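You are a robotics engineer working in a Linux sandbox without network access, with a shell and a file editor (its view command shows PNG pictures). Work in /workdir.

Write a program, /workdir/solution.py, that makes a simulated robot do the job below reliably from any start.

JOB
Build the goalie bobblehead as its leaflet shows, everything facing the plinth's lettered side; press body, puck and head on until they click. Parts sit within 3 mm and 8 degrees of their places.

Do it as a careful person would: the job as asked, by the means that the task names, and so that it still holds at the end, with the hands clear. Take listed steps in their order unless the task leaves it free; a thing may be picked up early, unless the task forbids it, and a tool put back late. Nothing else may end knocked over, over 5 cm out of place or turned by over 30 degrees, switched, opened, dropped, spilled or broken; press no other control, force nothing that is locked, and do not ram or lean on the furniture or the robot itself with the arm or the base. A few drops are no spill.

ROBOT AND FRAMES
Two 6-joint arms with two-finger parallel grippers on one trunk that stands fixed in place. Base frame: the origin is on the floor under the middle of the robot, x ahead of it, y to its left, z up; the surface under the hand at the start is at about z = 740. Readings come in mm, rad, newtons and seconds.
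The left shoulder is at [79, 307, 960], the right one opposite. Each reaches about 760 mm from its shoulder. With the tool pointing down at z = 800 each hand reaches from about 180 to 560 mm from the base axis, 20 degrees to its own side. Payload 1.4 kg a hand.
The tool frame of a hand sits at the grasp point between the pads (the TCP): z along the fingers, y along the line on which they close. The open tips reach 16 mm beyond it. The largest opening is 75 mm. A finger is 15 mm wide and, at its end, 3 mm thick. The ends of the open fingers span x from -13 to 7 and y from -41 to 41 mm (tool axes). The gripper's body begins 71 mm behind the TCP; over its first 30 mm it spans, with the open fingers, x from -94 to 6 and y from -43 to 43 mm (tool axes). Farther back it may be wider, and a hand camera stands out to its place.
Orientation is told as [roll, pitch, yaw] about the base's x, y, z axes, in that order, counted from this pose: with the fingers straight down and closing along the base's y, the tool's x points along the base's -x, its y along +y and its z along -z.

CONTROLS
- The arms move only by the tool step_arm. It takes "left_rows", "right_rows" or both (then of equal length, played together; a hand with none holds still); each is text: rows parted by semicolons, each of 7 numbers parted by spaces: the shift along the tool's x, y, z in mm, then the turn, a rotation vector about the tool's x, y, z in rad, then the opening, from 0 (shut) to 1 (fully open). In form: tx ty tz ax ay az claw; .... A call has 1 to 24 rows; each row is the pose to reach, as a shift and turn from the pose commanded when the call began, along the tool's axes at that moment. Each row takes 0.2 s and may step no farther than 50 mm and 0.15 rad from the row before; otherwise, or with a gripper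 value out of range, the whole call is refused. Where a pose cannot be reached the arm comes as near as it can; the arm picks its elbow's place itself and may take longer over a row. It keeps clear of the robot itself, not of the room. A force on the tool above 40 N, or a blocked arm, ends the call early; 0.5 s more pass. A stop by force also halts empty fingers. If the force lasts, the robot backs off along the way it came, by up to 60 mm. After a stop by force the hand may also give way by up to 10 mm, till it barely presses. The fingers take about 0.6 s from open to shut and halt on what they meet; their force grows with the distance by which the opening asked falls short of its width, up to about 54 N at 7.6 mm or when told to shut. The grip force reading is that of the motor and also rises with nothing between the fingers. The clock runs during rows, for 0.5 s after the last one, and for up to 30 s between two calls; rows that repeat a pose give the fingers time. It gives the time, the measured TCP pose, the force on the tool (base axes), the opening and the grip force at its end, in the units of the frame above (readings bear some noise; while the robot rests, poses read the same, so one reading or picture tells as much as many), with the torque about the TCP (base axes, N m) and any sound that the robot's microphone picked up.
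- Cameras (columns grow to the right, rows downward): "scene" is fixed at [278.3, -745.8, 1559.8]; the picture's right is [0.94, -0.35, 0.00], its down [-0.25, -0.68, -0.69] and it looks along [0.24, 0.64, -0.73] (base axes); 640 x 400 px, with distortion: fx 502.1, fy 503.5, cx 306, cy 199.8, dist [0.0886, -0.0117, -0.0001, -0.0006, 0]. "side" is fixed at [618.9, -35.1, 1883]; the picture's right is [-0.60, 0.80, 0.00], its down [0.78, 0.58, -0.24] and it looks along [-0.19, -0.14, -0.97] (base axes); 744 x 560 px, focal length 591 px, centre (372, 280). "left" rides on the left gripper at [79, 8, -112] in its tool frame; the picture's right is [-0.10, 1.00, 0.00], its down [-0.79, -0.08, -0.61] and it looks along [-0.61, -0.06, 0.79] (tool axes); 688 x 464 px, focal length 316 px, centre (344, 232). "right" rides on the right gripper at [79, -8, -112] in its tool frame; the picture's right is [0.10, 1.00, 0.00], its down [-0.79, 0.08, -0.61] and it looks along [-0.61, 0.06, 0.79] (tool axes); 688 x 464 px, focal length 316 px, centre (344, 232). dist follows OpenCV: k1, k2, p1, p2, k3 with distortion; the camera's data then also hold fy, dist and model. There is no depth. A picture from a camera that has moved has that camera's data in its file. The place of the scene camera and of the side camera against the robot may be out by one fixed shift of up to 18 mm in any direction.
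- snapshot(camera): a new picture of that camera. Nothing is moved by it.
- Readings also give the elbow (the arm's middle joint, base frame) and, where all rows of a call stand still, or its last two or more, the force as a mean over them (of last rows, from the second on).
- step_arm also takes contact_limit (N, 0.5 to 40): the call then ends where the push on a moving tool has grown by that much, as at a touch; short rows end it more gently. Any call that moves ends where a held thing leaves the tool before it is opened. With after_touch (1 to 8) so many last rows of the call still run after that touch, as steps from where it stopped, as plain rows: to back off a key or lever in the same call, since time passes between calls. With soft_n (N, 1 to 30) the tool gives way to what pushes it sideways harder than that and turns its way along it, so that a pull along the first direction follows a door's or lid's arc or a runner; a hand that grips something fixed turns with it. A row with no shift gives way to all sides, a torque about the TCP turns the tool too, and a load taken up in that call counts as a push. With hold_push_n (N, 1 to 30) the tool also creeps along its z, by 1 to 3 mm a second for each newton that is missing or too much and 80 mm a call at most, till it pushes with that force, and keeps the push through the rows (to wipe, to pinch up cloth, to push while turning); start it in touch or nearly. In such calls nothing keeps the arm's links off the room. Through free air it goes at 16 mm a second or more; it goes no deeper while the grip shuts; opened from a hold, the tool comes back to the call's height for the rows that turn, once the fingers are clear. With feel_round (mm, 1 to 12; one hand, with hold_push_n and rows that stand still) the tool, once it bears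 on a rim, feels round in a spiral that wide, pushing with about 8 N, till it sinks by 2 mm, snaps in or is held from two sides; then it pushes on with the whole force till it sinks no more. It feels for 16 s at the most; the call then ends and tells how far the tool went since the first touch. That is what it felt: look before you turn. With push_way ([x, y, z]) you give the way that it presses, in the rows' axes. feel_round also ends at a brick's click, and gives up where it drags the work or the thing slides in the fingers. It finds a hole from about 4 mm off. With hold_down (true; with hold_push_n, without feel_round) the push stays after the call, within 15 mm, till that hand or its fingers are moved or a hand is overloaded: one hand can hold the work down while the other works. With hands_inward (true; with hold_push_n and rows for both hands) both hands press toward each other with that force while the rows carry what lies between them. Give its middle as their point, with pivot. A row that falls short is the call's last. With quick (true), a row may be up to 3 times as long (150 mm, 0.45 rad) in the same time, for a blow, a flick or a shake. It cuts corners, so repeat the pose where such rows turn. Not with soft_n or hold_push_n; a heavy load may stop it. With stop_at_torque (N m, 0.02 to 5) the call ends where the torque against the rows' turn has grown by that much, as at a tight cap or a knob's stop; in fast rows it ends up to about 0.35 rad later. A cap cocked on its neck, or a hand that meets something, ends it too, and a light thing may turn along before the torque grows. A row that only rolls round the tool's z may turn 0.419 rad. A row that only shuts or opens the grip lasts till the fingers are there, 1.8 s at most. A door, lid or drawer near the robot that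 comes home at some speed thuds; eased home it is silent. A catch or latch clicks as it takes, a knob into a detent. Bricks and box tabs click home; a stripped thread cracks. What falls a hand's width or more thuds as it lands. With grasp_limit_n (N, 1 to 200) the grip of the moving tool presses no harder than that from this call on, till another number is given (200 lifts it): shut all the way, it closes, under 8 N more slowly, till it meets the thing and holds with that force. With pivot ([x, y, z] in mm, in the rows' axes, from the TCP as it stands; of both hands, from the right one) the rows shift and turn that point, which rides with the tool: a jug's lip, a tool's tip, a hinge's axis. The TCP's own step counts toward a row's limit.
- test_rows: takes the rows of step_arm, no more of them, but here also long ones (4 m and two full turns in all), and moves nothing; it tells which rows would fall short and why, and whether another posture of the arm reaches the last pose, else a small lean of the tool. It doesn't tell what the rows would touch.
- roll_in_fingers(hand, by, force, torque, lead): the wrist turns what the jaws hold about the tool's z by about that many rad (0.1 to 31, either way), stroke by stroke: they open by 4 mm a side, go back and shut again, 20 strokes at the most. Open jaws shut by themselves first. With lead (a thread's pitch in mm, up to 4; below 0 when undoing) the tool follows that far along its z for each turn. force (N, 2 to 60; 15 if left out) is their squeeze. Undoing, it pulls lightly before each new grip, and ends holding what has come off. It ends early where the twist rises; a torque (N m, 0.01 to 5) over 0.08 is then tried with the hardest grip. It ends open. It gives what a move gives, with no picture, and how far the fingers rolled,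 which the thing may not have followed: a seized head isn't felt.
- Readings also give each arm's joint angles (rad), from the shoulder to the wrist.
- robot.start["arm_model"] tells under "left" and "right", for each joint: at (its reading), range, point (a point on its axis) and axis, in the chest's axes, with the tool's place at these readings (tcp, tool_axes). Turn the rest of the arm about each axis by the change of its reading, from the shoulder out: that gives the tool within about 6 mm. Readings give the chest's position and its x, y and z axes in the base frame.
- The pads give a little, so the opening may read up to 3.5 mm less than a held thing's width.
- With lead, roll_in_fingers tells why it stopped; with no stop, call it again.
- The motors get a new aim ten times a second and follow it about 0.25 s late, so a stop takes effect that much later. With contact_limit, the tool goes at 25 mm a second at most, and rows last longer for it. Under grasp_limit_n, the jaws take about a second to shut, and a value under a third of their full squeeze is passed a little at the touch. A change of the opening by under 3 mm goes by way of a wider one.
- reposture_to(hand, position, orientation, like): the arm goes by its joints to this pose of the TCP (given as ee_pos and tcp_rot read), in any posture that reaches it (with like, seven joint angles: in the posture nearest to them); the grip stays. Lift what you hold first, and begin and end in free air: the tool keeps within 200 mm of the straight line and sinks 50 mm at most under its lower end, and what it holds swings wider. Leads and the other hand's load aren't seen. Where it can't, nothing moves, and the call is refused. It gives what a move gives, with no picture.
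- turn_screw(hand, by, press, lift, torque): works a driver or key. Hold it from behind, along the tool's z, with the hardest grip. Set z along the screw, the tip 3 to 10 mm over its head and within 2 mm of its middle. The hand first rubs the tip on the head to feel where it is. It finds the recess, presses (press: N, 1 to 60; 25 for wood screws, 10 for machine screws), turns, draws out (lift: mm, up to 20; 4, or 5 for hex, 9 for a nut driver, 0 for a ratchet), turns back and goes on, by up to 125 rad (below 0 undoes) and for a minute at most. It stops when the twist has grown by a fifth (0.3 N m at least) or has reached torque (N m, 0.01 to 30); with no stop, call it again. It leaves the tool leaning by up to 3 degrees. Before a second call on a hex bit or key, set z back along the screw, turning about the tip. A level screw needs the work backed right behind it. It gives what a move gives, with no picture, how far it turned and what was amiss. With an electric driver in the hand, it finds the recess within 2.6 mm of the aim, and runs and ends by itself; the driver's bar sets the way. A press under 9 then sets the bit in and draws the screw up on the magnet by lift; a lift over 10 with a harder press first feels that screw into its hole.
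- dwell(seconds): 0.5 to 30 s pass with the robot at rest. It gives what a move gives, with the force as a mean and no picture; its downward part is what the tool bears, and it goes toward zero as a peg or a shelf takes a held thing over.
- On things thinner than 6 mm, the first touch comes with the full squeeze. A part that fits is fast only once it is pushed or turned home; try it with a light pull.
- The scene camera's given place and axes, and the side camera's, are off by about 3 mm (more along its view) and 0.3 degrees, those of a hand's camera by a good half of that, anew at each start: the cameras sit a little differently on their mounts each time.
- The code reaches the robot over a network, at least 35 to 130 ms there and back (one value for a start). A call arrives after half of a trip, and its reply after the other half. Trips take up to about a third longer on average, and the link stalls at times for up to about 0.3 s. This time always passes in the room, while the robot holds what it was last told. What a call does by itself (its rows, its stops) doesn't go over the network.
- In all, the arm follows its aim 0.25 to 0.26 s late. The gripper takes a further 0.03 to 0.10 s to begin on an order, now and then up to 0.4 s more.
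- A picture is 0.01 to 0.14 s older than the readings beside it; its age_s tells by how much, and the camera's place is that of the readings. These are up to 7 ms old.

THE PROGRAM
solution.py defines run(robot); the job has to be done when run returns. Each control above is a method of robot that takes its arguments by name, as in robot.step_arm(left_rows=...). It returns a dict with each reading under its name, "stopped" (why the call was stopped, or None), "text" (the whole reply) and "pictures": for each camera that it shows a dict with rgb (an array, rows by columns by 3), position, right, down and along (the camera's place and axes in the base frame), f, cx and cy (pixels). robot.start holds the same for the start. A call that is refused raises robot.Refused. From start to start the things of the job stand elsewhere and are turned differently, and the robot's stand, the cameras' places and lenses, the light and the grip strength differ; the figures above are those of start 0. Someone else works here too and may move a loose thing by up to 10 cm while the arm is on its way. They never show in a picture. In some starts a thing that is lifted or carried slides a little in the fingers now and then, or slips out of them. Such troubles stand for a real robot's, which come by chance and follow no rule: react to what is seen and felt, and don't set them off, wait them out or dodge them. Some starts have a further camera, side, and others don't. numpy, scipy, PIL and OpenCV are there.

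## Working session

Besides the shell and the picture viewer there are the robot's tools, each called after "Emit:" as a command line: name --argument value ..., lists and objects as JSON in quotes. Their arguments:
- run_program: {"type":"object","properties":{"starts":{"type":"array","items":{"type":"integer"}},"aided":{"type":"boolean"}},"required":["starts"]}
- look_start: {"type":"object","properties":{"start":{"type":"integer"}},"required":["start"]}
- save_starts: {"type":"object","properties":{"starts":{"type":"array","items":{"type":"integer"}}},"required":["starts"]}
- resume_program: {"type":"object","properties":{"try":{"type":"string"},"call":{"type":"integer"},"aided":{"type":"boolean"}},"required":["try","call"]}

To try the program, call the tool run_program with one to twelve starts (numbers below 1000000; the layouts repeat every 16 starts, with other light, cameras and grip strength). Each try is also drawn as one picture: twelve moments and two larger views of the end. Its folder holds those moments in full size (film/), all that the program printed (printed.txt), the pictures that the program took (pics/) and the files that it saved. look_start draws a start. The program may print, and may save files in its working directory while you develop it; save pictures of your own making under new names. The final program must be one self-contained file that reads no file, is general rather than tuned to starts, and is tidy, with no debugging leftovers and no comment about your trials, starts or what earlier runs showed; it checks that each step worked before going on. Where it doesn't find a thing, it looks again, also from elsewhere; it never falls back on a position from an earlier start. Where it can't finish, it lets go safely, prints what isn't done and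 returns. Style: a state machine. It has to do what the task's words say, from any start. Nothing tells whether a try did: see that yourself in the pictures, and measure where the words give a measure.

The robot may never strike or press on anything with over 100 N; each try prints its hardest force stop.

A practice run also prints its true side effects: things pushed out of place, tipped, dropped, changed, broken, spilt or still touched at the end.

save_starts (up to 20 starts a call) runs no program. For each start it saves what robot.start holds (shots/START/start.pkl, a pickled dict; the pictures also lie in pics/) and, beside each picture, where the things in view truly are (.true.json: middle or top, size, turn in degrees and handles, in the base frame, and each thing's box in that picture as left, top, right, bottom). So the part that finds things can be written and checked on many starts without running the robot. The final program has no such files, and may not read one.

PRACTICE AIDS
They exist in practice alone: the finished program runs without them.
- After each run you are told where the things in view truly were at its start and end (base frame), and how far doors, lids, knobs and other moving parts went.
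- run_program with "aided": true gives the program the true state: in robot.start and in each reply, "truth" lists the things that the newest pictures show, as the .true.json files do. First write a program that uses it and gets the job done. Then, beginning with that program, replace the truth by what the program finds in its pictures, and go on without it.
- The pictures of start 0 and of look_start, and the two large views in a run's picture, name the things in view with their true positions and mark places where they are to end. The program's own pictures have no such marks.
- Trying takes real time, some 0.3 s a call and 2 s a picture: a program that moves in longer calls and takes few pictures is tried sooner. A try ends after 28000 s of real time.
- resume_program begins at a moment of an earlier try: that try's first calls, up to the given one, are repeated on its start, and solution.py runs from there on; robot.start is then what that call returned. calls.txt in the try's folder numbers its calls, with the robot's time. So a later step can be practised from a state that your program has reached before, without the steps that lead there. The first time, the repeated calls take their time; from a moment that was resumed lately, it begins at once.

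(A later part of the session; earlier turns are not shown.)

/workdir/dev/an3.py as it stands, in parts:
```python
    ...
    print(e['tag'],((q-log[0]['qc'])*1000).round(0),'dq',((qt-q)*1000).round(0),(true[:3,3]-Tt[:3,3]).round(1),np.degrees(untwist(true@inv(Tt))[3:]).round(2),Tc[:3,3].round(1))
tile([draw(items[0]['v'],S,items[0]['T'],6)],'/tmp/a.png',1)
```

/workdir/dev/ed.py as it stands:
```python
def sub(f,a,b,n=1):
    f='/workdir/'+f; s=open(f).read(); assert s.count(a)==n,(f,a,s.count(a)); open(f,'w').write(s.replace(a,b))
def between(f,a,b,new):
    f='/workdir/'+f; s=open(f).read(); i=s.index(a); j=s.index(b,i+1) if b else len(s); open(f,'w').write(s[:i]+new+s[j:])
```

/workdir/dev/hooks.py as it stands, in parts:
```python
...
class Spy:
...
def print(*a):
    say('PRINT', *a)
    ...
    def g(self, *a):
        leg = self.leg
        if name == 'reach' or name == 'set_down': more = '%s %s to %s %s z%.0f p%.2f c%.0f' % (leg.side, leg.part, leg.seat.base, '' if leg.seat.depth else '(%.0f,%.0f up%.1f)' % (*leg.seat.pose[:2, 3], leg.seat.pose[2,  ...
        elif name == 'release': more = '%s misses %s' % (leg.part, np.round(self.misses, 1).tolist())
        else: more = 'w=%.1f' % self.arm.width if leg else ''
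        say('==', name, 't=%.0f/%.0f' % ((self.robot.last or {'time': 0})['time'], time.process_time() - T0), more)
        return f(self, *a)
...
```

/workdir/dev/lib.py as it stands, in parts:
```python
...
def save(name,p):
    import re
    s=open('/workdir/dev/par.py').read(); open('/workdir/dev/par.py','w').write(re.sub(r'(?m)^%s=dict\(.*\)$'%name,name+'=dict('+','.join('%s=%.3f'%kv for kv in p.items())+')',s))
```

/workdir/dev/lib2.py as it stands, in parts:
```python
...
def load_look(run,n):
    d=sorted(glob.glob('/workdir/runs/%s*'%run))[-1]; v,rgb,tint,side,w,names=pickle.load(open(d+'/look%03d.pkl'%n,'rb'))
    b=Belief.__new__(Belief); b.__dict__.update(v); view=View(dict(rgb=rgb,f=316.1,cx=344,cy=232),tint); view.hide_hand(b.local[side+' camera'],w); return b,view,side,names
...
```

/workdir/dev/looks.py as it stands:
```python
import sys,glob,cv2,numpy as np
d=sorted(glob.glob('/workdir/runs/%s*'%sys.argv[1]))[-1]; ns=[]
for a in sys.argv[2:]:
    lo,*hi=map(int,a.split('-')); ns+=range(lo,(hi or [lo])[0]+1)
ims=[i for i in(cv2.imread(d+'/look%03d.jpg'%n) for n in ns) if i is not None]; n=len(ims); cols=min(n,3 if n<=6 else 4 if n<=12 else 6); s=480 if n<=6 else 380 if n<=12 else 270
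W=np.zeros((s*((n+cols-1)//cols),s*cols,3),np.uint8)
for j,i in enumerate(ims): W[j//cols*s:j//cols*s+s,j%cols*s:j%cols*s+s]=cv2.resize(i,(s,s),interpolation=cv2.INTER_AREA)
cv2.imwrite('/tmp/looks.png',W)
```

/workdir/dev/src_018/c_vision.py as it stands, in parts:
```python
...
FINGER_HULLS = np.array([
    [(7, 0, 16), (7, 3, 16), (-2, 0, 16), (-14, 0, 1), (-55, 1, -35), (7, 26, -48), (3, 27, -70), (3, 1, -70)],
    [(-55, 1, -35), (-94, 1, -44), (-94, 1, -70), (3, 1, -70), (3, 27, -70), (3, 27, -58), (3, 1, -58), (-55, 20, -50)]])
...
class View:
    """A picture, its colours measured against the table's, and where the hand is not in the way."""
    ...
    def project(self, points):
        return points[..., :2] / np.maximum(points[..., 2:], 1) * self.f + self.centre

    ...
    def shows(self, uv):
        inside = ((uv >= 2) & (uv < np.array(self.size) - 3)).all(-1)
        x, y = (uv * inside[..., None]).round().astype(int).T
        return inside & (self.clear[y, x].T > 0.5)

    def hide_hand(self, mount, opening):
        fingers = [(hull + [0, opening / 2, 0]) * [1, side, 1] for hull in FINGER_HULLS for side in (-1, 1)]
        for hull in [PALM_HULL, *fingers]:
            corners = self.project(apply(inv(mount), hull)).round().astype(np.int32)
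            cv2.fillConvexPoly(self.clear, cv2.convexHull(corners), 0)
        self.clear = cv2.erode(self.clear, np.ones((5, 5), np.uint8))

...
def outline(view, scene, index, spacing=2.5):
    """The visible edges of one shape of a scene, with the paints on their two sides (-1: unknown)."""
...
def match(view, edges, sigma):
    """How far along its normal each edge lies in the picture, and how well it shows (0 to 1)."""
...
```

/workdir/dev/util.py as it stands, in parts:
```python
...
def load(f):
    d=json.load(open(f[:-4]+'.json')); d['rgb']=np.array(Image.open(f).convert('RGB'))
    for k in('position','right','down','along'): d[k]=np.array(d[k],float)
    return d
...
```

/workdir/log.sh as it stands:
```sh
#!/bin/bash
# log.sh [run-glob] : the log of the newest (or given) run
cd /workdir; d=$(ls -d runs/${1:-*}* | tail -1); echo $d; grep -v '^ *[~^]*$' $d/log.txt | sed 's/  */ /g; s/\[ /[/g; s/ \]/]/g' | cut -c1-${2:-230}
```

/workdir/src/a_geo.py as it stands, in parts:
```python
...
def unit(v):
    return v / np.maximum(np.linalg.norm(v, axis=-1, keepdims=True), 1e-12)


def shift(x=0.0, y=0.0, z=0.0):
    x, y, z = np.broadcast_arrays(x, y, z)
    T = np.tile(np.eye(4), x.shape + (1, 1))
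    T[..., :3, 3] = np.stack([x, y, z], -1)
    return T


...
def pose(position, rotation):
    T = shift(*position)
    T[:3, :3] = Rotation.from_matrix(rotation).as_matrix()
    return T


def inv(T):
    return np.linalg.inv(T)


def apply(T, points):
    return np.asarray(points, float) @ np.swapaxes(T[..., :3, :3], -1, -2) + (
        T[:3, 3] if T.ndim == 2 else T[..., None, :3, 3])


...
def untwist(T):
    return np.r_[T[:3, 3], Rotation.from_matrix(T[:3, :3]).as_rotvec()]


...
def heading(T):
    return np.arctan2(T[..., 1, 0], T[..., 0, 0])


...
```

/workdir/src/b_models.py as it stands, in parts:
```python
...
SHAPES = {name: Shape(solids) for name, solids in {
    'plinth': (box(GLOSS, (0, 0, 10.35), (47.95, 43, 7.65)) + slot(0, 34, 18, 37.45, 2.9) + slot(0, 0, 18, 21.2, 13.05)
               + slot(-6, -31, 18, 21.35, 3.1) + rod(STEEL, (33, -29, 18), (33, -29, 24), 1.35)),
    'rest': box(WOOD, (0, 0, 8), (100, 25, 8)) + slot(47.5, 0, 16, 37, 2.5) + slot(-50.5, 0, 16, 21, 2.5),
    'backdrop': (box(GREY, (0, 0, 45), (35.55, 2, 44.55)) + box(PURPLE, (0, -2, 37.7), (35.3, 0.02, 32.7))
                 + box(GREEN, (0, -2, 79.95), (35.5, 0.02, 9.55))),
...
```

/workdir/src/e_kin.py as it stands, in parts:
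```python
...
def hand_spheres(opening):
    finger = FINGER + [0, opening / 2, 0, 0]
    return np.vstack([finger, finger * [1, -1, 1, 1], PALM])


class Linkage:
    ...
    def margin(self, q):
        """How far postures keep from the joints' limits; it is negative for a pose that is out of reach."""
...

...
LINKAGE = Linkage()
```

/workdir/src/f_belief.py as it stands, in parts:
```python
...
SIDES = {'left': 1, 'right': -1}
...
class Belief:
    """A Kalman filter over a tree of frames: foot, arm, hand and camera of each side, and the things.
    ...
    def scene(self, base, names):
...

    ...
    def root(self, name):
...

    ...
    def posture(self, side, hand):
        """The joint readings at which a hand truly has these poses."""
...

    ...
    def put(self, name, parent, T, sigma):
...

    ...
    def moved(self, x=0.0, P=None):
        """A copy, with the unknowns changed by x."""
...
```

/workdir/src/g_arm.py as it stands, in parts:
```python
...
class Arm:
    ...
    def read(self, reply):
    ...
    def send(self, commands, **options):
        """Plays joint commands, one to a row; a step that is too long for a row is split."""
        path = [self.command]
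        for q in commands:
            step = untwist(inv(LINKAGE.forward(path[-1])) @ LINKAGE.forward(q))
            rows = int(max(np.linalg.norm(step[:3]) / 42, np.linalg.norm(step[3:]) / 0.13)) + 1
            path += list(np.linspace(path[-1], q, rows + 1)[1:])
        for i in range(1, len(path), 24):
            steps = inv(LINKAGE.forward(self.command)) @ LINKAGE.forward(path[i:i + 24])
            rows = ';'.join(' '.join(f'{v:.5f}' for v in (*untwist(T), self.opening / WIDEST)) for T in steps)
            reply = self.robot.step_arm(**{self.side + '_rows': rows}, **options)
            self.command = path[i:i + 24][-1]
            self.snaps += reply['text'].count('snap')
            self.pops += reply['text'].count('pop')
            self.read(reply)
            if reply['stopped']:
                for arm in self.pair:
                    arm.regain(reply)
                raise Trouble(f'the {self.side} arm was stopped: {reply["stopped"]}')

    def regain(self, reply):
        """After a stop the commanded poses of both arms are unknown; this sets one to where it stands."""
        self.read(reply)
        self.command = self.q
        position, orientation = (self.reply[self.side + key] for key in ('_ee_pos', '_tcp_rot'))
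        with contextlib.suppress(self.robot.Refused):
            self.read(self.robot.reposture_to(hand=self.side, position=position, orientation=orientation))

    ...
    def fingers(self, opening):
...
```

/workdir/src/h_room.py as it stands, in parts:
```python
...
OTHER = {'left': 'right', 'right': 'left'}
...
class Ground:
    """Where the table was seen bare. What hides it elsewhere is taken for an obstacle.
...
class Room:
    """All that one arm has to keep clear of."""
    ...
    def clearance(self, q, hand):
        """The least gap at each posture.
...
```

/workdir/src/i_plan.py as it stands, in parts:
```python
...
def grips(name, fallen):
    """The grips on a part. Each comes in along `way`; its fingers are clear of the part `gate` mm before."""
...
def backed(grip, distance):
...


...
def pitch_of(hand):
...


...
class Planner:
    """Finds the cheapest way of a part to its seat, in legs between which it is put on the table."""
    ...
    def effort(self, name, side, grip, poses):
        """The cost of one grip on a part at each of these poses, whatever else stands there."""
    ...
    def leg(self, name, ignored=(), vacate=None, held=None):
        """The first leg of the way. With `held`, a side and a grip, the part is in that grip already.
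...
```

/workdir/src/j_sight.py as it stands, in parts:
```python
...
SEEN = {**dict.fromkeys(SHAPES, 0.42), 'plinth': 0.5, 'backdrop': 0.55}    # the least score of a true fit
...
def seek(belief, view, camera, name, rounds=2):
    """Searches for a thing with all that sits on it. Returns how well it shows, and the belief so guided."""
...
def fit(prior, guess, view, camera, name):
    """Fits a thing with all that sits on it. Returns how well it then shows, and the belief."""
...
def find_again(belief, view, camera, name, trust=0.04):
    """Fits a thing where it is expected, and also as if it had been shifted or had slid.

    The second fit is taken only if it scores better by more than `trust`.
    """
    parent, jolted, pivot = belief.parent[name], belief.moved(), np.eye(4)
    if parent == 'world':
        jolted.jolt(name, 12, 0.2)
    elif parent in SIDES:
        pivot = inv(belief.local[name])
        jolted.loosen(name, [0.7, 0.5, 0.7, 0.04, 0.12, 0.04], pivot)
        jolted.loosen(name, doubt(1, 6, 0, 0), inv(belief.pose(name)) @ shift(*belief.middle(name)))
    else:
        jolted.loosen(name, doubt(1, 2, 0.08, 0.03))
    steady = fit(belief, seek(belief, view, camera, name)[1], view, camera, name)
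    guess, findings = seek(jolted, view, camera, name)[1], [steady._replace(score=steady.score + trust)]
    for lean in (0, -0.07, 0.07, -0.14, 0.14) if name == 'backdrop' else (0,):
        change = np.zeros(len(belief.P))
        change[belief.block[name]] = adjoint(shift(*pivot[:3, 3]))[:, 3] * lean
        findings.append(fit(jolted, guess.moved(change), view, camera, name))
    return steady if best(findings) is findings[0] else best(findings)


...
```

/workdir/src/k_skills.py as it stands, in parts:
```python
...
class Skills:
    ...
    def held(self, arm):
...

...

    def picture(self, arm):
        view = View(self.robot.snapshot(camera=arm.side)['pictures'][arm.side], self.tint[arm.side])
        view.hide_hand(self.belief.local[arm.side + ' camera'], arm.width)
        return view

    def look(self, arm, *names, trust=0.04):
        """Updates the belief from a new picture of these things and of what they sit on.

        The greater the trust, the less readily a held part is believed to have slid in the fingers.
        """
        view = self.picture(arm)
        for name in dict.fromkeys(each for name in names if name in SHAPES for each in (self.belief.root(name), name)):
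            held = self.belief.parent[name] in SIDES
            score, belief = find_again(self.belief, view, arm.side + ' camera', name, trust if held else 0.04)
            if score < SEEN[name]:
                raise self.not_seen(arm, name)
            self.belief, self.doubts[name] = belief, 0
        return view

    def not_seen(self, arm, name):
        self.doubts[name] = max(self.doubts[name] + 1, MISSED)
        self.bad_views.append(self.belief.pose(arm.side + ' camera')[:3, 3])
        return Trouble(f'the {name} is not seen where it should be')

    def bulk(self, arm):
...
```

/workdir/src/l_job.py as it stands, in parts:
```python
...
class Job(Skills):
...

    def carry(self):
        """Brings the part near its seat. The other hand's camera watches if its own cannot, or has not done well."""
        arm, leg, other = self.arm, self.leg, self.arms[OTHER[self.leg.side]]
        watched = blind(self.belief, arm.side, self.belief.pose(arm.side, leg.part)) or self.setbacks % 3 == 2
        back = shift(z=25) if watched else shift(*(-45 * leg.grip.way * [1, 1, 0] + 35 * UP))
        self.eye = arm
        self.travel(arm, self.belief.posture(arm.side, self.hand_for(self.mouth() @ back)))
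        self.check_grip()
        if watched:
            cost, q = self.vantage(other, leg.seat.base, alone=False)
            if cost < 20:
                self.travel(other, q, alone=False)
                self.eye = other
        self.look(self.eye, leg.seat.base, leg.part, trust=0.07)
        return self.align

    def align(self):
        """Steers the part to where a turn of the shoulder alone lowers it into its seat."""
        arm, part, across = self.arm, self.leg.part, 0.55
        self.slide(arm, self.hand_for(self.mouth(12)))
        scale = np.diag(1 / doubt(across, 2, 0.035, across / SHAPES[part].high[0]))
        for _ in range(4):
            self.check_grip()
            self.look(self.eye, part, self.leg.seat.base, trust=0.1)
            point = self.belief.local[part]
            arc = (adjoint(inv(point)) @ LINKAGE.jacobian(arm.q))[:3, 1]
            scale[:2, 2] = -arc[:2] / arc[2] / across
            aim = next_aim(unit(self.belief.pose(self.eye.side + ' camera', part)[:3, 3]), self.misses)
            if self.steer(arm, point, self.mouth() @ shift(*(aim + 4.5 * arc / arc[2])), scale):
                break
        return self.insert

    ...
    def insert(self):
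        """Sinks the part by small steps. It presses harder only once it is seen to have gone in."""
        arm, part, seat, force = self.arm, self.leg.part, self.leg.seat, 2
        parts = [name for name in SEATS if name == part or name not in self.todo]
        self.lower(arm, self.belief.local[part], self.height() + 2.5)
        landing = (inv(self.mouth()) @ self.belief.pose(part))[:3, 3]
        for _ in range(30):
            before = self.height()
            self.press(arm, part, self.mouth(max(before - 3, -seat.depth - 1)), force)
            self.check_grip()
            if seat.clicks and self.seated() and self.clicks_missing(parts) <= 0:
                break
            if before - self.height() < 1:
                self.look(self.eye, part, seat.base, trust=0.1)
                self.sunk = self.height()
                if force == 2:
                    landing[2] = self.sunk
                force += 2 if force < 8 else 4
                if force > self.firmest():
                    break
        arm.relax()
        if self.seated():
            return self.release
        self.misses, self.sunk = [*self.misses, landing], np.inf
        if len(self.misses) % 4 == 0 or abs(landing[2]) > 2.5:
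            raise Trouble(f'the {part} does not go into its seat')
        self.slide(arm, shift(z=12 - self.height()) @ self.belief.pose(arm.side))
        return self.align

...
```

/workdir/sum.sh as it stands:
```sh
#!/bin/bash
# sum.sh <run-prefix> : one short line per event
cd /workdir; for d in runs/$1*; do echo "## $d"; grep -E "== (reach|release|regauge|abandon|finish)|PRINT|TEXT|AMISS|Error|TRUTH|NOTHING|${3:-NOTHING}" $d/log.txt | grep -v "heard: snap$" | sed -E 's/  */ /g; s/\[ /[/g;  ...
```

```bash
cd /workdir && python3 - <<'E'
exec(open('dev/ed.py').read())
sub('src/g_arm.py',"""            self.read(reply)
            if reply['stopped']:
                for arm in self.pair:
                    arm.regain(reply)
""","""            for arm in self.pair:    # an arm creeps while it rests
                arm.read(reply)
            if reply['stopped']:
                for arm in self.pair:
                    arm.regain()
""")
sub('src/g_arm.py',"def regain(self, reply):","def regain(self):")
sub('src/g_arm.py',"""        self.read(reply)
        self.command = self.q
""","""        self.command = self.q
""")
between('src/k_skills.py',"    def picture(self","    def not_seen(",'''    def picture(self, arm):
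        view = View(self.robot.snapshot(camera=arm.side)['pictures'][arm.side], self.tint[arm.side])
        for each in self.arms.values():
            if each is arm or self.held(each):
                view.hide_hand(self.belief.pose(arm.side + ' camera', each.side), each.width)
        return view

    def look(self, arm, *names, trust=0.04):
        """Updates the belief from a new picture of these things and of what they sit on.

        The greater the trust, the less readily a held part is believed to have slid in the fingers.
        Only the camera of the hand that holds it can tell that.
        """
        view = self.picture(arm)
        for name in dict.fromkeys(each for name in names if name in SHAPES for each in (self.belief.root(name), name)):
            afar = self.belief.parent[name] == OTHER[arm.side]
            firmness = np.inf if afar else trust if self.belief.parent[name] == arm.side else 0.04
            score, belief = find_again(self.belief, view, arm.side + ' camera', name, firmness)
            if score < SEEN[name] - 0.1 * afar:
                raise self.not_seen(arm, name)
            self.belief, self.doubts[name] = belief, 0
        return view

''')
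sub('src/j_sight.py',"""    parent, jolted, pivot = belief.parent[name], belief.moved(), np.eye(4)
""","""    steady = fit(belief, seek(belief, view, camera, name)[1], view, camera, name)
    if steady.score + trust > 1:
        return steady
    parent, jolted, pivot = belief.parent[name], belief.moved(), np.eye(4)
""")
sub('src/j_sight.py',"""    steady = fit(belief, seek(belief, view, camera, name)[1], view, camera, name)
    guess,""","""    guess,""")
sub('src/l_job.py',"""    def carry(self):""",'''    def watch(self, trust=0.1):
        """Measures the held part against what it goes on."""
        if self.eye is not self.arm:
            self.look(self.arm, self.leg.part, trust=trust)
        self.look(self.eye, self.leg.part, self.leg.seat.base, trust=trust)

    def carry(self):''')
sub('src/l_job.py',"            self.look(self.eye, part, self.leg.seat.base, trust=0.1)\n","            self.watch()\n")
sub('src/l_job.py',"                self.look(self.eye, part, seat.base, trust=0.1)\n","                self.watch()\n")
sub('src/l_job.py',"def watch(self, trust=0.1):","def watch(self):")
sub('src/l_job.py',"self.leg.part, trust=trust)","self.leg.part, trust=0.1)")
sub('src/l_job.py',"self.leg.seat.base, trust=trust)","self.leg.seat.base, trust=0.1)")
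E
cat > dev/plan.py <<'E'
exec(open('/workdir/dev/lib2.py').read())
def load_plan(run,n):
    d=sorted(glob.glob('/workdir/runs/%s*'%run))[-1]; vb,vg,name=pickle.load(open(d+'/plan%02d.pkl'%n,'rb'))
    b=Belief.__new__(Belief); b.__dict__.update(vb); g=Ground.__new__(Ground); g.__dict__.update(vg); return b,g,name
def why(b,g,name,k=8):
    P=Planner(b,g,[]); T=b.pose(name); print(name,T[:3,3],-T[2,:3],np.degrees(heading(T))); rows=[]
    for side in SIDES:
        room=Room(b,g,side,[name],parked=True); bare=Room(b,None,side,[name],parked=True)
        for grip in grips(name,bool(T[2,2]<.95)):
            e=P.effort(name,side,grip,T[None])[0]
            if np.isfinite(e):
                hands=[T@backed(grip,d) for d in np.linspace(0,grip.gate+25,4)]; Q=b.posture(side,np.array(hands+[shift(z=z)@hands[0] for z in(15,35)])); S=hand_spheres(grip.opening)
                rows.append((room.clearance(Q,S).min(),bare.clearance(Q,S).min(),LINKAGE.margin(Q).min(),e,side,grip.hand[2,3],pitch_of(grip.hand),pitch_of(hands[0])))
    print(len(rows),'reachable')
    for r in sorted(rows,reverse=True)[:k]: print('gap %.1f (no ground %.1f) m%.2f e%.1f %s z%.0f p%.2f world p%.2f'%r)
if __name__=='__main__' and len(sys.argv)>2: why(*load_plan(sys.argv[1],int(sys.argv[2])))
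E
ls runs/022_start63/plan*; python3 dev/plan.py 022_start63 15; ./build.sh hooks
```

```text
runs/022_start63/plan01.pkl
runs/022_start63/plan06.pkl
runs/022_start63/plan07.pkl
runs/022_start63/plan08.pkl
runs/022_start63/plan11.pkl
runs/022_start63/plan12.pkl
runs/022_start63/plan13.pkl
runs/022_start63/plan14.pkl
runs/022_start63/plan15.pkl
runs/022_start63/plan16.pkl
runs/022_start63/plan17.pkl
runs/022_start63/plan18.pkl
runs/022_start63/plan19.pkl
runs/022_start63/plan20.pkl
backdrop [590.43 297.09 741.33] [-0.01  1.   -0.01] 134.856694537187
0 reachable
2139 solution.py
```

Emit:
run_program --starts '[63]'

```text
start 63: the program ran to its end; ended at 1235 s after 770 calls; force stops 0; side effects: none; picture: runs/023_start63/film.png
truly, at the start (base frame, mm): backdrop board middle [751.0, -23.0, 791.0], turned -45.0 degrees; goalie stick middle [678.0, 51.0, 787.0], turned -45.0 degrees; goalie body middle [363.0, 151.0, 786.0], turned 24.0 degrees; tiny puck middle [442.0, 127.0, 745.0], turned -152.0 degrees; polar bear head middle [519.0, 35.0, 772.0], turned -93.0 degrees; neck spring middle [361.0, 156.0, 855.0], turned to -0.0 degrees (shut 0.0, open 10.0); bobblehead plinth middle [499.0, 216.0, 752.0], turned -45.0 degrees; yellow button cap middle [255.0, 424.0, 749.0], turned -45.0 degrees; battery cover middle [325.0, 467.0, 758.0], turned -45.0 degrees; goalie bobblehead leaflet middle [701.0, 333.0, 873.0], turned -64.0 degrees; thumb nut middle [163.0, 516.0, 747.0], turned -45.0 degrees; thumb nut middle [209.0, 562.0, 747.0], turned -45.0 degrees
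truly, at the end (base frame, mm): backdrop board middle [532.0, 247.0, 791.0], turned -64.0 degrees; goalie stick middle [468.0, 229.0, 789.0], turned -64.0 degrees; goalie body middle [496.0, 230.0, 798.0], turned -65.0 degrees; tiny puck middle [489.0, 190.0, 763.0], turned -53.0 degrees; polar bear head middle [500.0, 232.0, 883.0], turned 25.0 degrees; mini ginger ale can middle [309.0, -500.0, 784.0], turned -135.0 degrees; blue battery middle [207.0, 472.0, 765.0], turned -45.0 degrees; blue battery middle [253.0, 518.0, 765.0], turned -45.0 degrees; battery cover middle [325.0, 467.0, 758.0], turned -45.0 degrees; yellow button cap middle [255.0, 424.0, 749.0], turned -45.0 degrees; small cherry jar middle [380.0, -429.0, 773.0], turned -135.0 degrees; thumb nut middle [163.0, 516.0, 747.0], turned -45.0 degrees; small juice box middle [373.0, -564.0, 782.0], turned -135.0 degrees; thumb nut middle [209.0, 562.0, 747.0], turned -45.0 degrees; small sage tin middle [443.0, -493.0, 768.0], turned -135.0 degrees; neck spring middle [501.0, 233.0, 866.0], turned to 1.0 degrees (shut 0.0, open 10.0)
truly, parts that move: neck spring turns from 0 (shut) to 10 (open) degrees: -0 at the start, -6.2 to 1 on the way, 1 at the end
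```

```bash
cd /workdir && ./sum.sh 023 110; ./log.sh 023_start63 150 | sed -n '28,200p' | grep -v "== choose\|== recover" | head -48
```

```text
## runs/023_start63
[28] right body to world (320,200 up1.0) z70 p0.55 c25|[58] right backdrop z88 p1.35 c45|[106] left body z70 p0.55 c12|[141] right stick z39 p1.00 c19|[193] align: the plinth is not seen where it should be|[194] == regauge t=381/149 w=8.5|[201] carry: the stick is not seen where it should be|[202] == regauge t=404/159 w=8.5|[244] TEXT heard: pop|[321] insert: the stick does not go into its seat|[322] == regauge t=551/194 w=8.5|[410] insert: the stick does not go into its seat|[411] == regauge t=660/223 w=8.5|[524] insert: the stick does not go into its seat|[525] == regauge t=794/257 w=8.5|[623] insert: the stick does not go into its seat|[624] == abandon t=916/290 w=8.5|[631] stick misses [[0.5, -0.0, 0.2], [-0.6, -0.0, 0.3], [-2.5, 1.7, -0.0], [-2.2, 0.6, -0.1], [1.4, -0.3, -0.|[635] left stick z81 p0.40 c17|[671] right puck z19 p0.85 c23|[678] reach: the puck is not seen where it should be|[681] choose: the puck is not seen where it should be|[683] left puck z20 p0.70 c23|[718] left head z46 p0.40 c12|[769] == finish t=1226/417  backdrop 0.7mm 0.6d body 0.7mm 0.7d stick 1.5mm 0.8d puck 0.4mm 1.1d head 1.1mm 1.0d|
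[60] look 15 r rest 0.67 [1.2 -0.4 -0. -0.1 -0.5 -0.1] backdrop 0.81 [-0. -0. 0. -0. 0. -0.]
[62] look 16 r rest 0.78 [0.3 0.2 0. 0. -0.1 -0.2] backdrop 0.88 [-0. -0.1 -0. 0. 0. -0.1]
[70] steer 5 [9.1 -0.5 -0.6 -0.2 0.9 0.3] -> [-1.6 0.1 0.8 -0.8 -0.3 -0.2] 0.8
[74] steer 3 [-1.5 -1.9 0.2 0.2 -0.1 0.1] -> [0.9 0.6 -0. -0.6 0.1 0.3] 1.1
[75] look 17 r rest 0.77 [-0.6 0.2 -0.1 -0. 0. -0.1] backdrop 0.87 [-0. -0.1 0. -0. 0. -0.]
[76] shut 70.6
[78] look 18 r backdrop 0.89 [1. -0.3 -0.2 -0.2 0. -0.]
[81] look 19 l plinth 0.85 [-0.7 0.3 -0.4 0.1 0.1 0.1] backdrop 0.74 [-2.2 5.9 0.1 0.1 0.1 -0.1]
[83] look 20 r backdrop 0.83 [0. -0.1 -0. -0. -0. 0.]
[84] look 21 l backdrop 0.72 [0.2 -0.1 -0. -0. -0. -0.1] plinth 0.88 [0.1 0.1 0.1 0. -0. 0.1]
[88] steer 4 [5.2 3.1 -4.7 0.6 -0.1 -0.3] -> [0.4 -0.1 0.5 0.5 1. 0.3] 0.8
[89] look 22 r backdrop 0.82 [0. -0. -0. -0. -0. 0.]
[90] look 23 l backdrop 0.73 [-0.2 -0. -0. -0. 0. -0.] plinth 0.87 [-0.2 -0.1 0. 0. 0. 0.1]
[92] look 24 r backdrop 0.83 [0. -0. -0. -0. -0. 0.]
[93] look 25 l backdrop 0.76 [0. 0. 0.1 0. 0. -0.] plinth 0.88 [-0.1 0. 0.2 0. -0. 0.1]
[94] lower [0.5 -0.5 -2.6 -1.1 -1.4 -0.4] w=70.5
[95] press 2 h -2.6 -> -7.2 [-1. -1.3] F [2.4 3.3 1.1]
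[96] press 2 h -7.2 -> -12.8 [-0.3 -2.3] F [-4.1 -5.6 3.5]
[97] press 2 h -12.8 -> -12.8 [-0.2 -0.8] F [-6.8 -9. 4.9]
[98] look 26 r backdrop 0.80 [0. -0. -0. -0. -0. 0.]
[99] look 27 l backdrop 0.71 [0.3 0.1 0.1 -0.1 -0. -0.] plinth 0.83 [-0.5 -1.2 -0.1 0. 0. 0.4]
[100] == release t=221/121 backdrop misses []
[103] look 28 l plinth 0.83 [-0. 0. -0.1 0. 0. 0.]
[103] measure backdrop 0.77 [0. 0.1 0.7 -0.3 0. -0.5]
[106] look 29 r body 0.61 [-0.1 -3.1 0.1 -0. 0. -0.7]
[106] == reach t=236/124 left body to plinth z70 p0.55 c12
[110] look 30 l body 0.67 [4.6 -2.9 0.2 -0.1 -0.2 0.2]
[112] look 31 l body 0.65 [0.2 -0.5 -0.2 0. -0. 0.1]
[117] look 32 l body 0.66 [0.3 -0.2 -0. -0. -0. 0.1]
[118] shut 58.3
[120] look 33 l body 0.64 [0.1 0.1 -0. 0. 0. 0.4]
[122] look 34 l plinth 0.77 [1.8 0.2 0.4 0. -0.1 -0.1] body 0.60 [-0. -0.1 -0. -0.1 0. 0.]
[124] look 35 l body 0.61 [-0. -0. -0. -0. 0. -0.] plinth 0.78 [0.1 -0.5 0.2 0. 0. 0.]
[131] steer 7 [1.6 1.9 -10.2 0.1 -0.1 0.3] -> [0.3 0.8 1. 0.4 -0.6 -0.6] 1.0
[132] look 36 l body 0.61 [-0. -0. 0. -0. -0. 0.] plinth 0.72 [0. -0.3 -0.4 -0. 0. -0.]
[134] lower [-0.4 0.2 -1.6 -0.5 1.1 0.6] w=58.3
[135] TEXT heard: snap
[135] press 2 h -1.6 -> -7.5 [-0.6 -0.1] F [4.4 -2.5 3.2]
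[136] == release t=285/131 body misses []
[139] look 37 l plinth 0.66 [0.1 0.2 0. -0. 0. -0.]
[139] measure body 0.58 [-0.1 0.1 0.6 0.1 -0.1 0.2]
[141] look 38 l rest 0.59 [-0.5 0.3 0.5 -0. 0.1 -0.7] stick 0.72 [0. -0. 0. -0.1 -0. -0.]
[141] == reach t=296/134 right stick to plinth z39 p1.00 c19
[147] look 39 r rest 0.68 [-1.2 -0.6 -0.9 -0.1 0.3 -0.2] stick 0.66 [0. 0. 0. -0. -0. -0.]
[149] look 40 r rest 0.68 [0.6 0.1 0.6 0. -0. -0.1] stick 0.70 [0.2 0.1 0.7 -2.1 -0.5 0.1]
[157] steer 4 [-0. 2.9 0.2 -0.1 0. -0.2] -> [1.8 1.1 -0.3 0.6 0.5 -0.2] 0.9
[158] look 41 r rest 0.64 [0.6 2.3 -0.6 -0. -0. -0.1] stick 0.69 [0. -0.2 -0. -0.1 0. 0.2]
[159] shut 8.5
```

```bash
cd /workdir && ./log.sh 023_start63 130 | awk -F'[][]' '$2>=159 && $2<=262' | grep -v "== choose\|== recover" | head -52; grep -n "heard" runs/023_start63/log.txt | cut -c1-60 | tr '\n' ' '; python3 dev/looks.py 023_start63 43 44 47 48 51 53 55 57 59 61 63 65
```

```text
[159] shut 8.5
[161] look 42 r stick 0.52 [-0.2 -1.6 -0.9 -1.8 0.4 -1.]
[163] look 43 r plinth 0.61 [1.3 -0. -0.1 -0.2 0.2 -0.5] stick 0.52 [0. -0.3 0. -0.5 -0. 0.]
[165] look 44 r stick 0.43 [0. -0.1 0. -0. -0. 0.1] plinth 0.55 [-0.5 0.2 -0.3 -0.1 0. -0.]
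[169] steer 4 [2.2 2.8 -6.5 0.3 0. -0.4] -> [-0. 0.5 -0.4 0.8 0.3 0.4] 1.2
[170] look 45 r stick 0.44 [0. -0.1 0. -0.1 0. 0.] plinth 0.55 [-0.4 0. 0.5 0.1 0. 0.1]
[174] steer 4 [-0.4 0.6 -0. 1. 0.4 0.5] -> [0. 0.6 -0.2 1. 0.1 0.7] 1.2
[175] look 46 r stick 0.54 [-0.3 -3.7 -0.3 -4.8 1.2 -0.6] plinth 0.53 [-0.1 -0.1 0.1 -0. 0. 0.]
[181] steer 6 [0.1 3.7 0.5 5.8 -1.1 1.3] -> [0.4 -1.2 -2.2 -0.3 -1.1 0.1] 1.4
[182] look 47 r stick 0.49 [0.1 -0.2 -0. -0.4 -0.2 0.3] plinth 0.52 [0.5 -0.1 -0.1 -0.1 -0.1 -0.1]
[185] lower [-0.2 -0.1 -0.2 -0.7 0.6 0.4] w=8.5
[186] press 2 h -0.2 -> -0.8 [-0.2 0.7] F [-0.5 -1. 5.2]
[187] look 48 r stick 0.54 [0. -0. 0. -0.1 -0. 0.4] plinth 0.52 [-0.1 -0.2 -1.3 -0.1 0. -0.1]
[188] press 4 h 0.3 -> -0.1 [-0.3 0.6] F [-4.4 -5.4 6.8]
[189] look 49 r stick 0.53 [0. -0.1 0. -0.3 -0. 0.1] plinth 0.54 [-0.3 -0.1 -0.6 -0.1 0. 0.]
[193] look 50 r stick 0.44 [0. -0.1 -0. -0.1 -0. 0.] plinth 0.49 [-0. 0.1 1.1 0. -0. -0.]
[193] PRINT align: the plinth is not seen where it should be
[194] == regauge t=381/149 w=8.5
[196] NEAR 51 plinth 0.65/1 (510,211,753) y-46 d 6s
[197] look 52 r stick 0.60 [0.7 -5.2 0.5 -2.1 -1.3 -1.3]
[197] plan 10 stick None 1s
[201] look 53 l plinth 0.74 [-0.7 -0. 0.2 0.2 -0. 0.3] stick 0.27 [1. 1.3 -0.2 -0.6 0.1 -0.3]
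[201] PRINT carry: the stick is not seen where it should be
[202] == regauge t=404/159 w=8.5
[206] look 54 r plinth 0.65 [1.1 1.1 0.7 0.1 -0.1 -0.]
[207] look 55 r stick 0.57 [-0.1 0. 0.1 1.9 0.1 0.5]
[207] plan 11 stick None 0s
[211] look 56 l plinth 0.71 [-3.7 1.3 -0.4 0.1 -0. -2.5] stick 0.48 [-0.2 3.1 -1.1 1.9 0.2 1.1]
[213] look 57 r stick 0.47 [0. -0.6 0. 0. 0. -0.2]
[214] look 58 l stick 0.53 [-0.2 1.4 -0.7 0.6 0.1 0.3] plinth 0.71 [-2.8 2.4 -0. -0. -0. -4.]
[223] steer 9 [-8.1 -1.6 -18.4 -1.7 0. -3.6] -> [0.1 -0.3 -0.6 -1.6 1.4 -0.1] 0.8
[224] look 59 r stick 0.47 [0. -0.1 -0. 0.1 0. -0.2]
[225] look 60 l stick 0.59 [0.1 1.5 -0.4 0.4 0. 0.2] plinth 0.70 [-2.5 2.3 0.2 -0. -0. -4.7]
[229] steer 4 [-4.7 1.7 -0.1 -2.2 1.3 -4.8] -> [0.2 -0.2 -0.8 1. -1.6 -1.2] 0.8
[230] look 61 r stick 0.49 [0. -0. 0. 0.1 -0. -0.]
[231] look 62 l stick 0.55 [-0.1 0.9 -0.6 0.2 0.1 0.2] plinth 0.71 [-2.6 1.9 -0.1 -0. 0. -2.5]
[234] steer 3 [-3.8 1.2 -0.5 0.8 -1.6 -3.9] -> [-0.1 0.3 -0. -1.1 0.6 -0.7] 0.6
[235] look 63 r stick 0.47 [0. -0. -0. -0. -0. -0.]
[236] look 64 l stick 0.56 [-0.2 0.3 -0.1 0.2 0. -0.] plinth 0.68 [-0.6 1. 0.1 -0. -0. -1.5]
[239] lower [0.5 -0. 0.8 -0.2 -0.1 0.2] w=8.5
[240] press 2 h 0.8 -> 0.5 [1.1 0.3] F [-1.4 -1.5 3.5]
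[241] look 65 r stick 0.58 [-0.1 -2.3 -0.4 -1.9 0.1 -0.7]
[242] look 66 l stick 0.50 [0.1 2.4 0. 2.1 0.1 1.5] plinth 0.66 [-2.5 2.3 -0.2 -0.1 0. -3.2]
[243] press 4 h 0.2 -> -1.0 [4.7 -0.6] F [-4.4 -7.9 6.7]
[244] TEXT heard: pop
[244] press 4 h -1.0 -> -1.6 [4.1 -0.6] F [-4.2 -7.9 6.8]
[245] look 67 r stick 0.57 [0.1 -0.3 0.1 -0.4 -0.1 -0.]
[246] look 68 l stick 0.48 [0.9 -0.3 1.5 0.1 -0. -0.] plinth 0.66 [-0. -0.3 -0.3 -0. 0. -0.]
[250] look 69 r stick 0.50 [-0. -0. 0. -0.1 -0. 0.]
[251] look 70 l stick 0.42 [-0.2 0.3 -0.8 0.2 0. -0.] plinth 0.68 [0. -0.1 -0. -0. -0. 0.]
[254] look 71 r stick 0.55 [0. -0.1 0. -0.1 -0. -0.]
[255] look 72 l stick 0.48 [-0.1 0.1 -0.3 0.2 0.1 0.1] plinth 0.61 [0.3 0.1 0.4 -0. -0.1 0.]
64:[135] TEXT heard: snap 122:[244] TEXT heard: pop 393:[663] TEXT heard: snap 424:[711] TEXT heard: snap 459:[763] TEXT heard: snap 
```

View /tmp/looks.png

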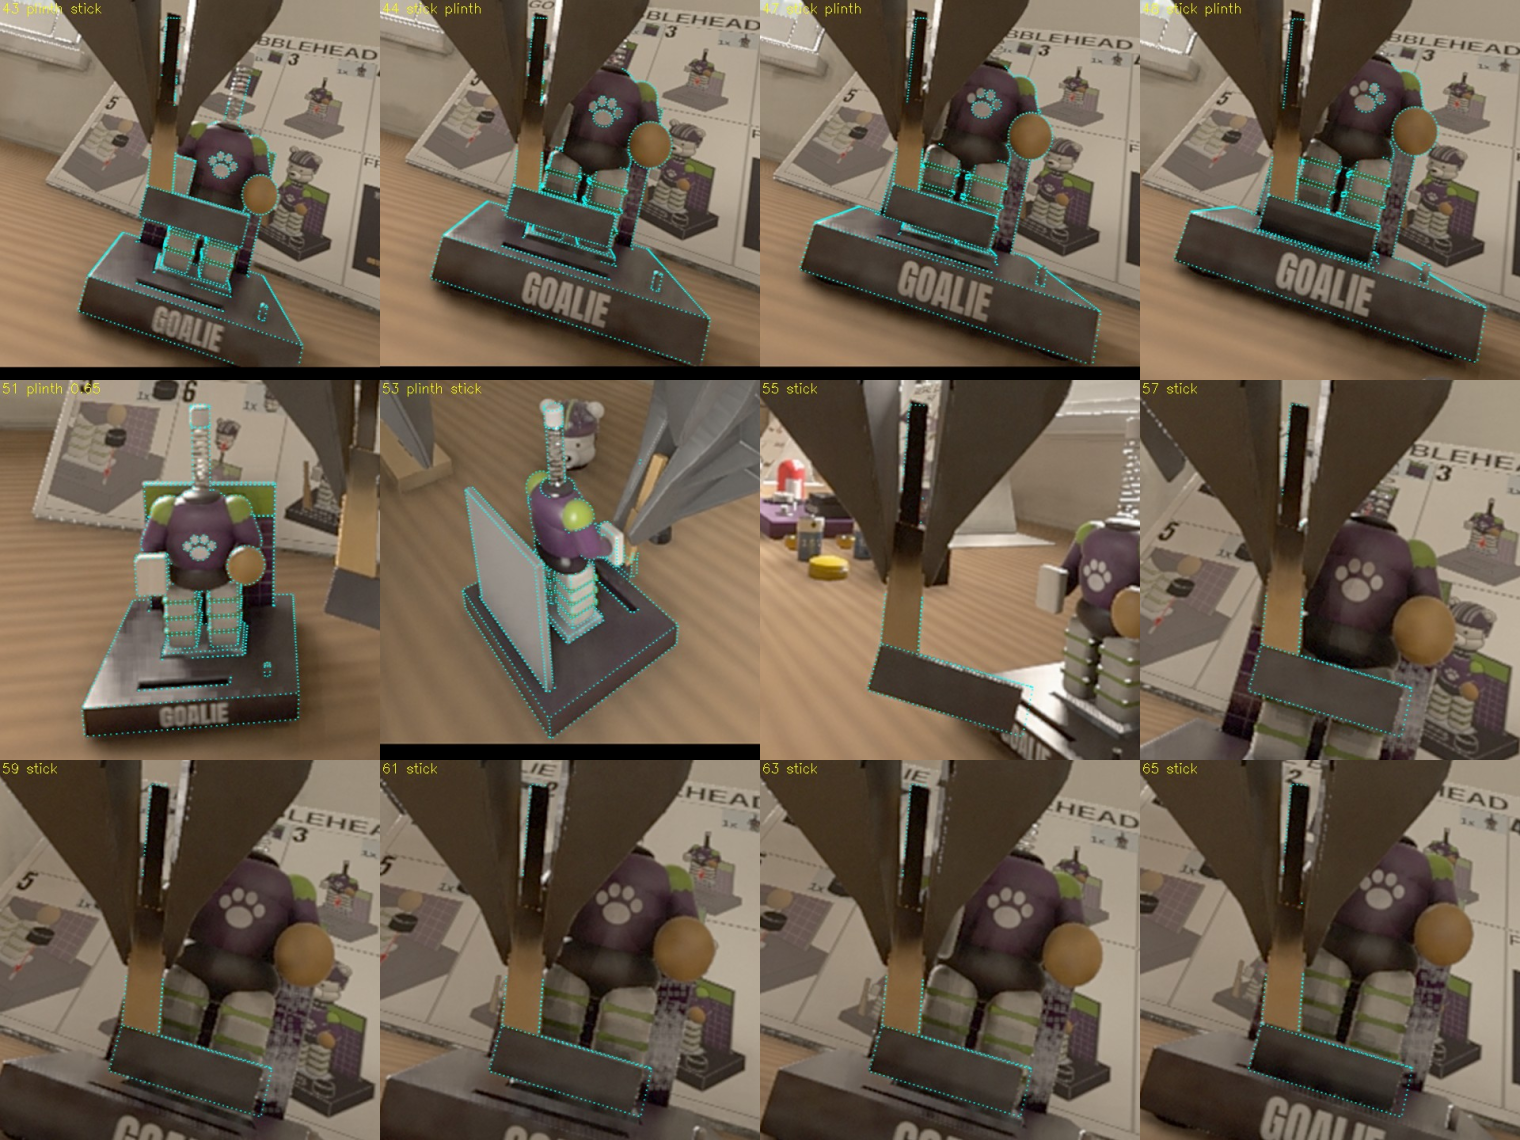

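```bash
cd /workdir && cat > /tmp/t.py <<'E'
exec(open('/workdir/dev/lib2.py').read())
def mm(v): return np.r_[np.round(v[:3], 1), np.round(np.degrees(v[3:]), 1)]
b0,*_=load_look('023_start63',42); L0=b0.local['stick']; blk=b0.block['stick']
ims=[]
for n in (42,43,44,46,48,52,55,57,63):
    out=[]
    for hide in (0,1):
        b,view,side,names=load_look('023_start63',n)
        b.put('stick','right',L0,0); b.P[blk,blk]=b0.P[blk,blk]
        if hide:
            pts=np.vstack([(FINGER_HULLS[0]+[0,4.2,0])*[1,s,1] for s in(-1,1)])
            cv2.fillConvexPoly(view.clear,cv2.convexHull(view.project(apply(inv(b.local['right camera']),pts)).round().astype(np.int32)),0)
        s=find_again(b,view,'right camera','stick',9); j=find_again(b,view,'right camera','stick',-9)
        out+=['%.2f %s'%(f.score,mm(untwist(inv(L0)@f.belief.local['stick']))[[0,1,2,3]]) for f in(s,j)]
        if n in(52,55) and not hide:
            Z=6; e=outline(view,s.belief.scene('right camera',['stick']),0); c=e.uv.mean(0).astype(int)
            im=cv2.resize((255*(view.rgb/255)**.5).astype(np.uint8),None,fx=Z,fy=Z,interpolation=cv2.INTER_CUBIC)
            for u in e.uv: cv2.circle(im,tuple(((u+.5)*Z).astype(int)),1,(0,255,255),-1)
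            ims.append(im[Z*(c[1]-85):Z*(c[1]+95),Z*(c[0]-70):Z*(c[0]+45)][::-1,::-1])
    print(n,' | '.join(out))
Image.fromarray(np.hstack(ims)).save('/tmp/a.png')
E
python3 /tmp/t.py
```

```text
42 0.50 [-0.1 -1.5 -0.9 -1.5] | 0.51 [-0.2 -2.6 -0.9 -3.2] | 0.56 [-0.2 -1.9 -1.  -2. ] | 0.61 [-0.3 -3.2 -0.8 -4.5]
43 0.60 [-0.4 -2.8 -1.4 -3.1] | 0.66 [-0.3 -5.  -1.1 -7.1] | 0.56 [ 0.  -2.3 -0.8 -2.4] | 0.71 [-0.3 -5.2 -1.1 -7.5]
44 0.49 [-0.1 -2.1 -1.4 -2.2] | 0.56 [-0.3 -3.3 -1.3 -5.5] | 0.55 [-0.2 -2.1 -1.4 -2.4] | 0.61 [-0.3 -4.3 -1.3 -6.7]
46 0.50 [-0.  -2.5 -1.4 -2.7] | 0.53 [-0.8 -6.4 -0.9 -8. ] | 0.57 [-0.2 -2.3 -1.4 -2.6] | 0.61 [-0.1 -4.9 -1.2 -7.6]
48 0.50 [-0.5 -1.6 -1.4 -1.9] | 0.53 [-0.5 -1.4 -0.9 -1.4] | 0.54 [-0.3 -1.1 -1.  -1.4] | 0.61 [-0.5 -3.3 -1.4 -6.5]
52 0.50 [-0.4 -1.7 -1.2 -2.1] | 0.53 [-0.2 -5.6 -0.6 -6.5] | 0.53 [-0.3 -1.1 -1.2 -1.5] | 0.53 [-0.1 -5.  -0.7 -6.4]
55 0.52 [-0.3 -2.3 -1.8 -2.5] | 0.58 [-0.6 -4.2 -1.7 -6.3] | 0.55 [-0.6 -2.2 -1.5 -1.9] | 0.66 [-0.4 -4.  -1.7 -6.6]
57 0.44 [-0.7 -1.9 -1.1 -1.9] | 0.47 [-0.9 -3.1 -1.1 -2.1] | 0.49 [-0.8 -2.4 -1.2 -1.9] | 0.48 [-0.8 -3.4 -1.1 -3.3]
63 0.44 [-0.2 -1.8 -1.5 -2. ] | 0.48 [-0.6 -3.5 -1.3 -5.2] | 0.54 [-0.3 -1.7 -1.5 -2.1] | 0.62 [  0.2  -9.8  -0.5 -11. ]
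```

View /tmp/a.png

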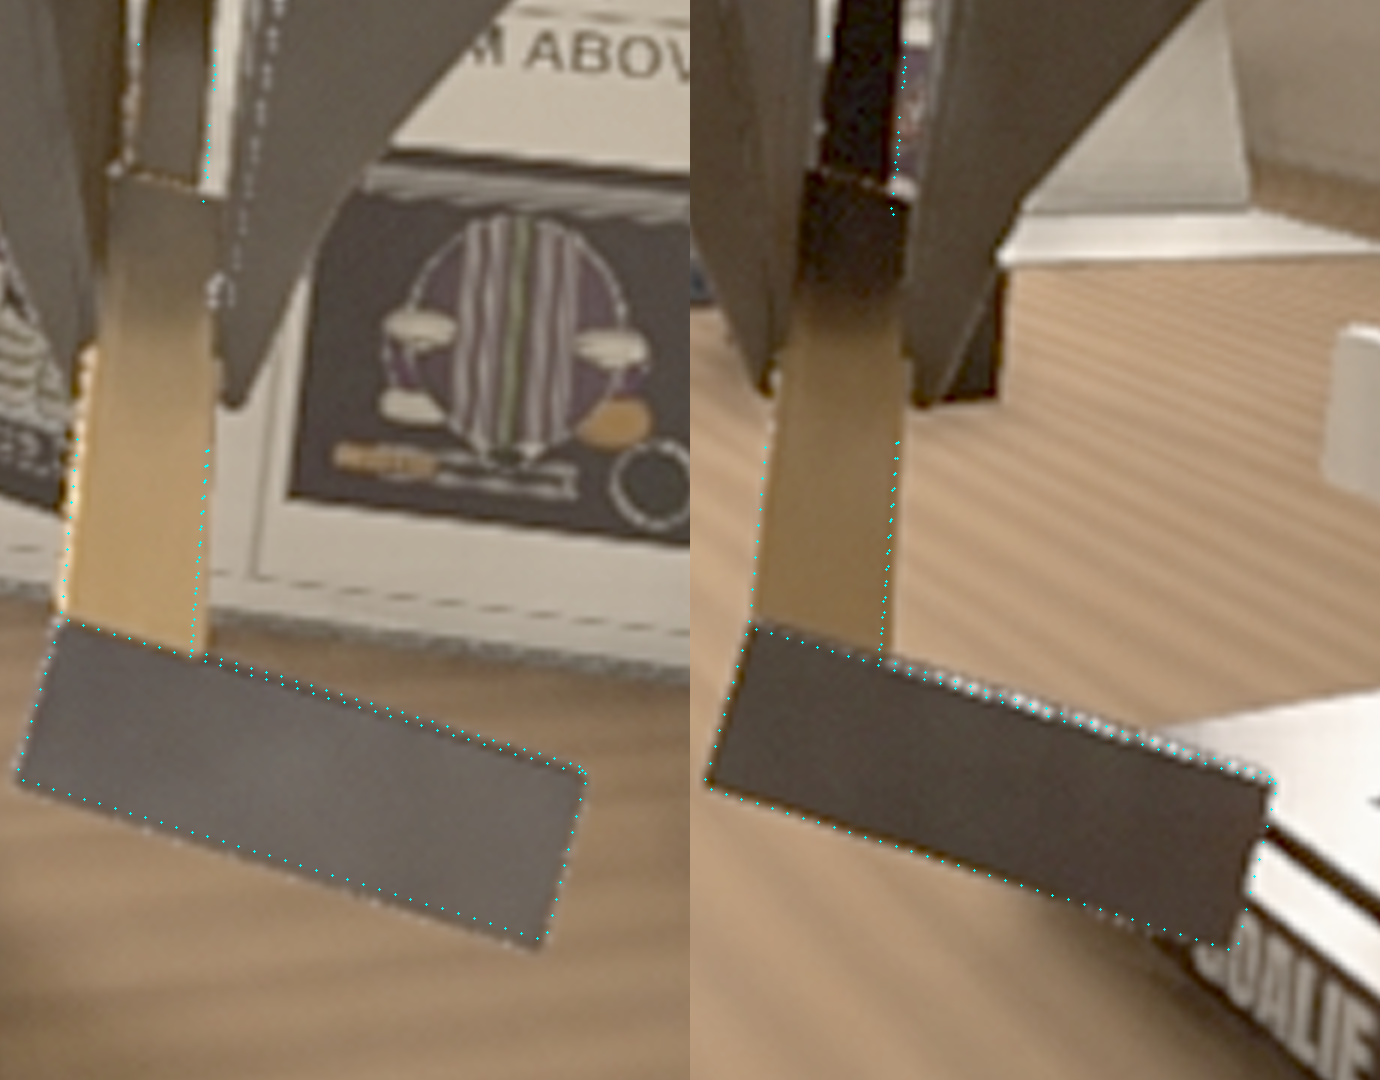

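```bash
cd /workdir && cat > /tmp/t.py <<'E'
exec(open('/workdir/dev/lib2.py').read())
import re
C=[]
for d in sorted(glob.glob('/workdir/runs/0[12]*')):
    if not os.path.exists(d+'/log.txt') or int(d.split('/')[-1][:3])<19: continue
    for l in open(d+'/log.txt'):
        m=re.match(r'\[\d+\] look (\d+) .*rest (\S+) .*stick (\S+)',l)
        if m: C.append((d.split('/')[-1],int(m[1])))
R=[]
for run,n in C:
    b,view,side,names=load_look(run,n); cam=side+' camera'
    T=b.pose('stick',cam); eye=inv(T)[:3,3]-[-10,0,40]
    if not view.shows(view.project(apply(T,[[20,0,12],[-28,0,78],[-20,0,12]]))).all(): continue
    R.append((-unit(eye)[1]/np.linalg.norm(eye),run,n))
R.sort(reverse=True); print(len(C),len(R)); ims=[]; pickle.dump(R,open('/tmp/R.pkl','wb'))
for _,run,n in R[:3]:
    b,view,side,names=load_look(run,n); cam=side+' camera'
    b=find_again(b,view,cam,'rest').belief; b=find_again(b,view,cam,'stick').belief; T=b.pose('stick',cam); print(run,n,inv(T)[:3,3])
    Z=10; x,z=np.meshgrid(np.arange(-36,24,1/Z),np.arange(85,-3,-1/Z)); uv=view.project(apply(T,np.stack([x,x*0-2,z],-1)))
    im=(255*(cv2.remap(view.rgb,*np.float32(uv).transpose(2,0,1),cv2.INTER_CUBIC).clip(0,255)/255)**.6).astype(np.uint8)
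    for X in range(-35,25,5):
        for Zz in range(0,85,4): cv2.circle(im,((X+36)*Z,(85-Zz)*Z),1+(X%10==0 and Zz%20==0),(0,255,255),-1)
    ims.append(im)
Image.fromarray(np.hstack(ims)).save('/tmp/a.png')
E
python3 /tmp/t.py
```

```text
42 42
019_start15 90 [  -8.71 -139.3    24.78]
023_start63 41 [  -5.14 -148.39   37.61]
019_start15 89 [  -8.44 -162.63   32.07]
```

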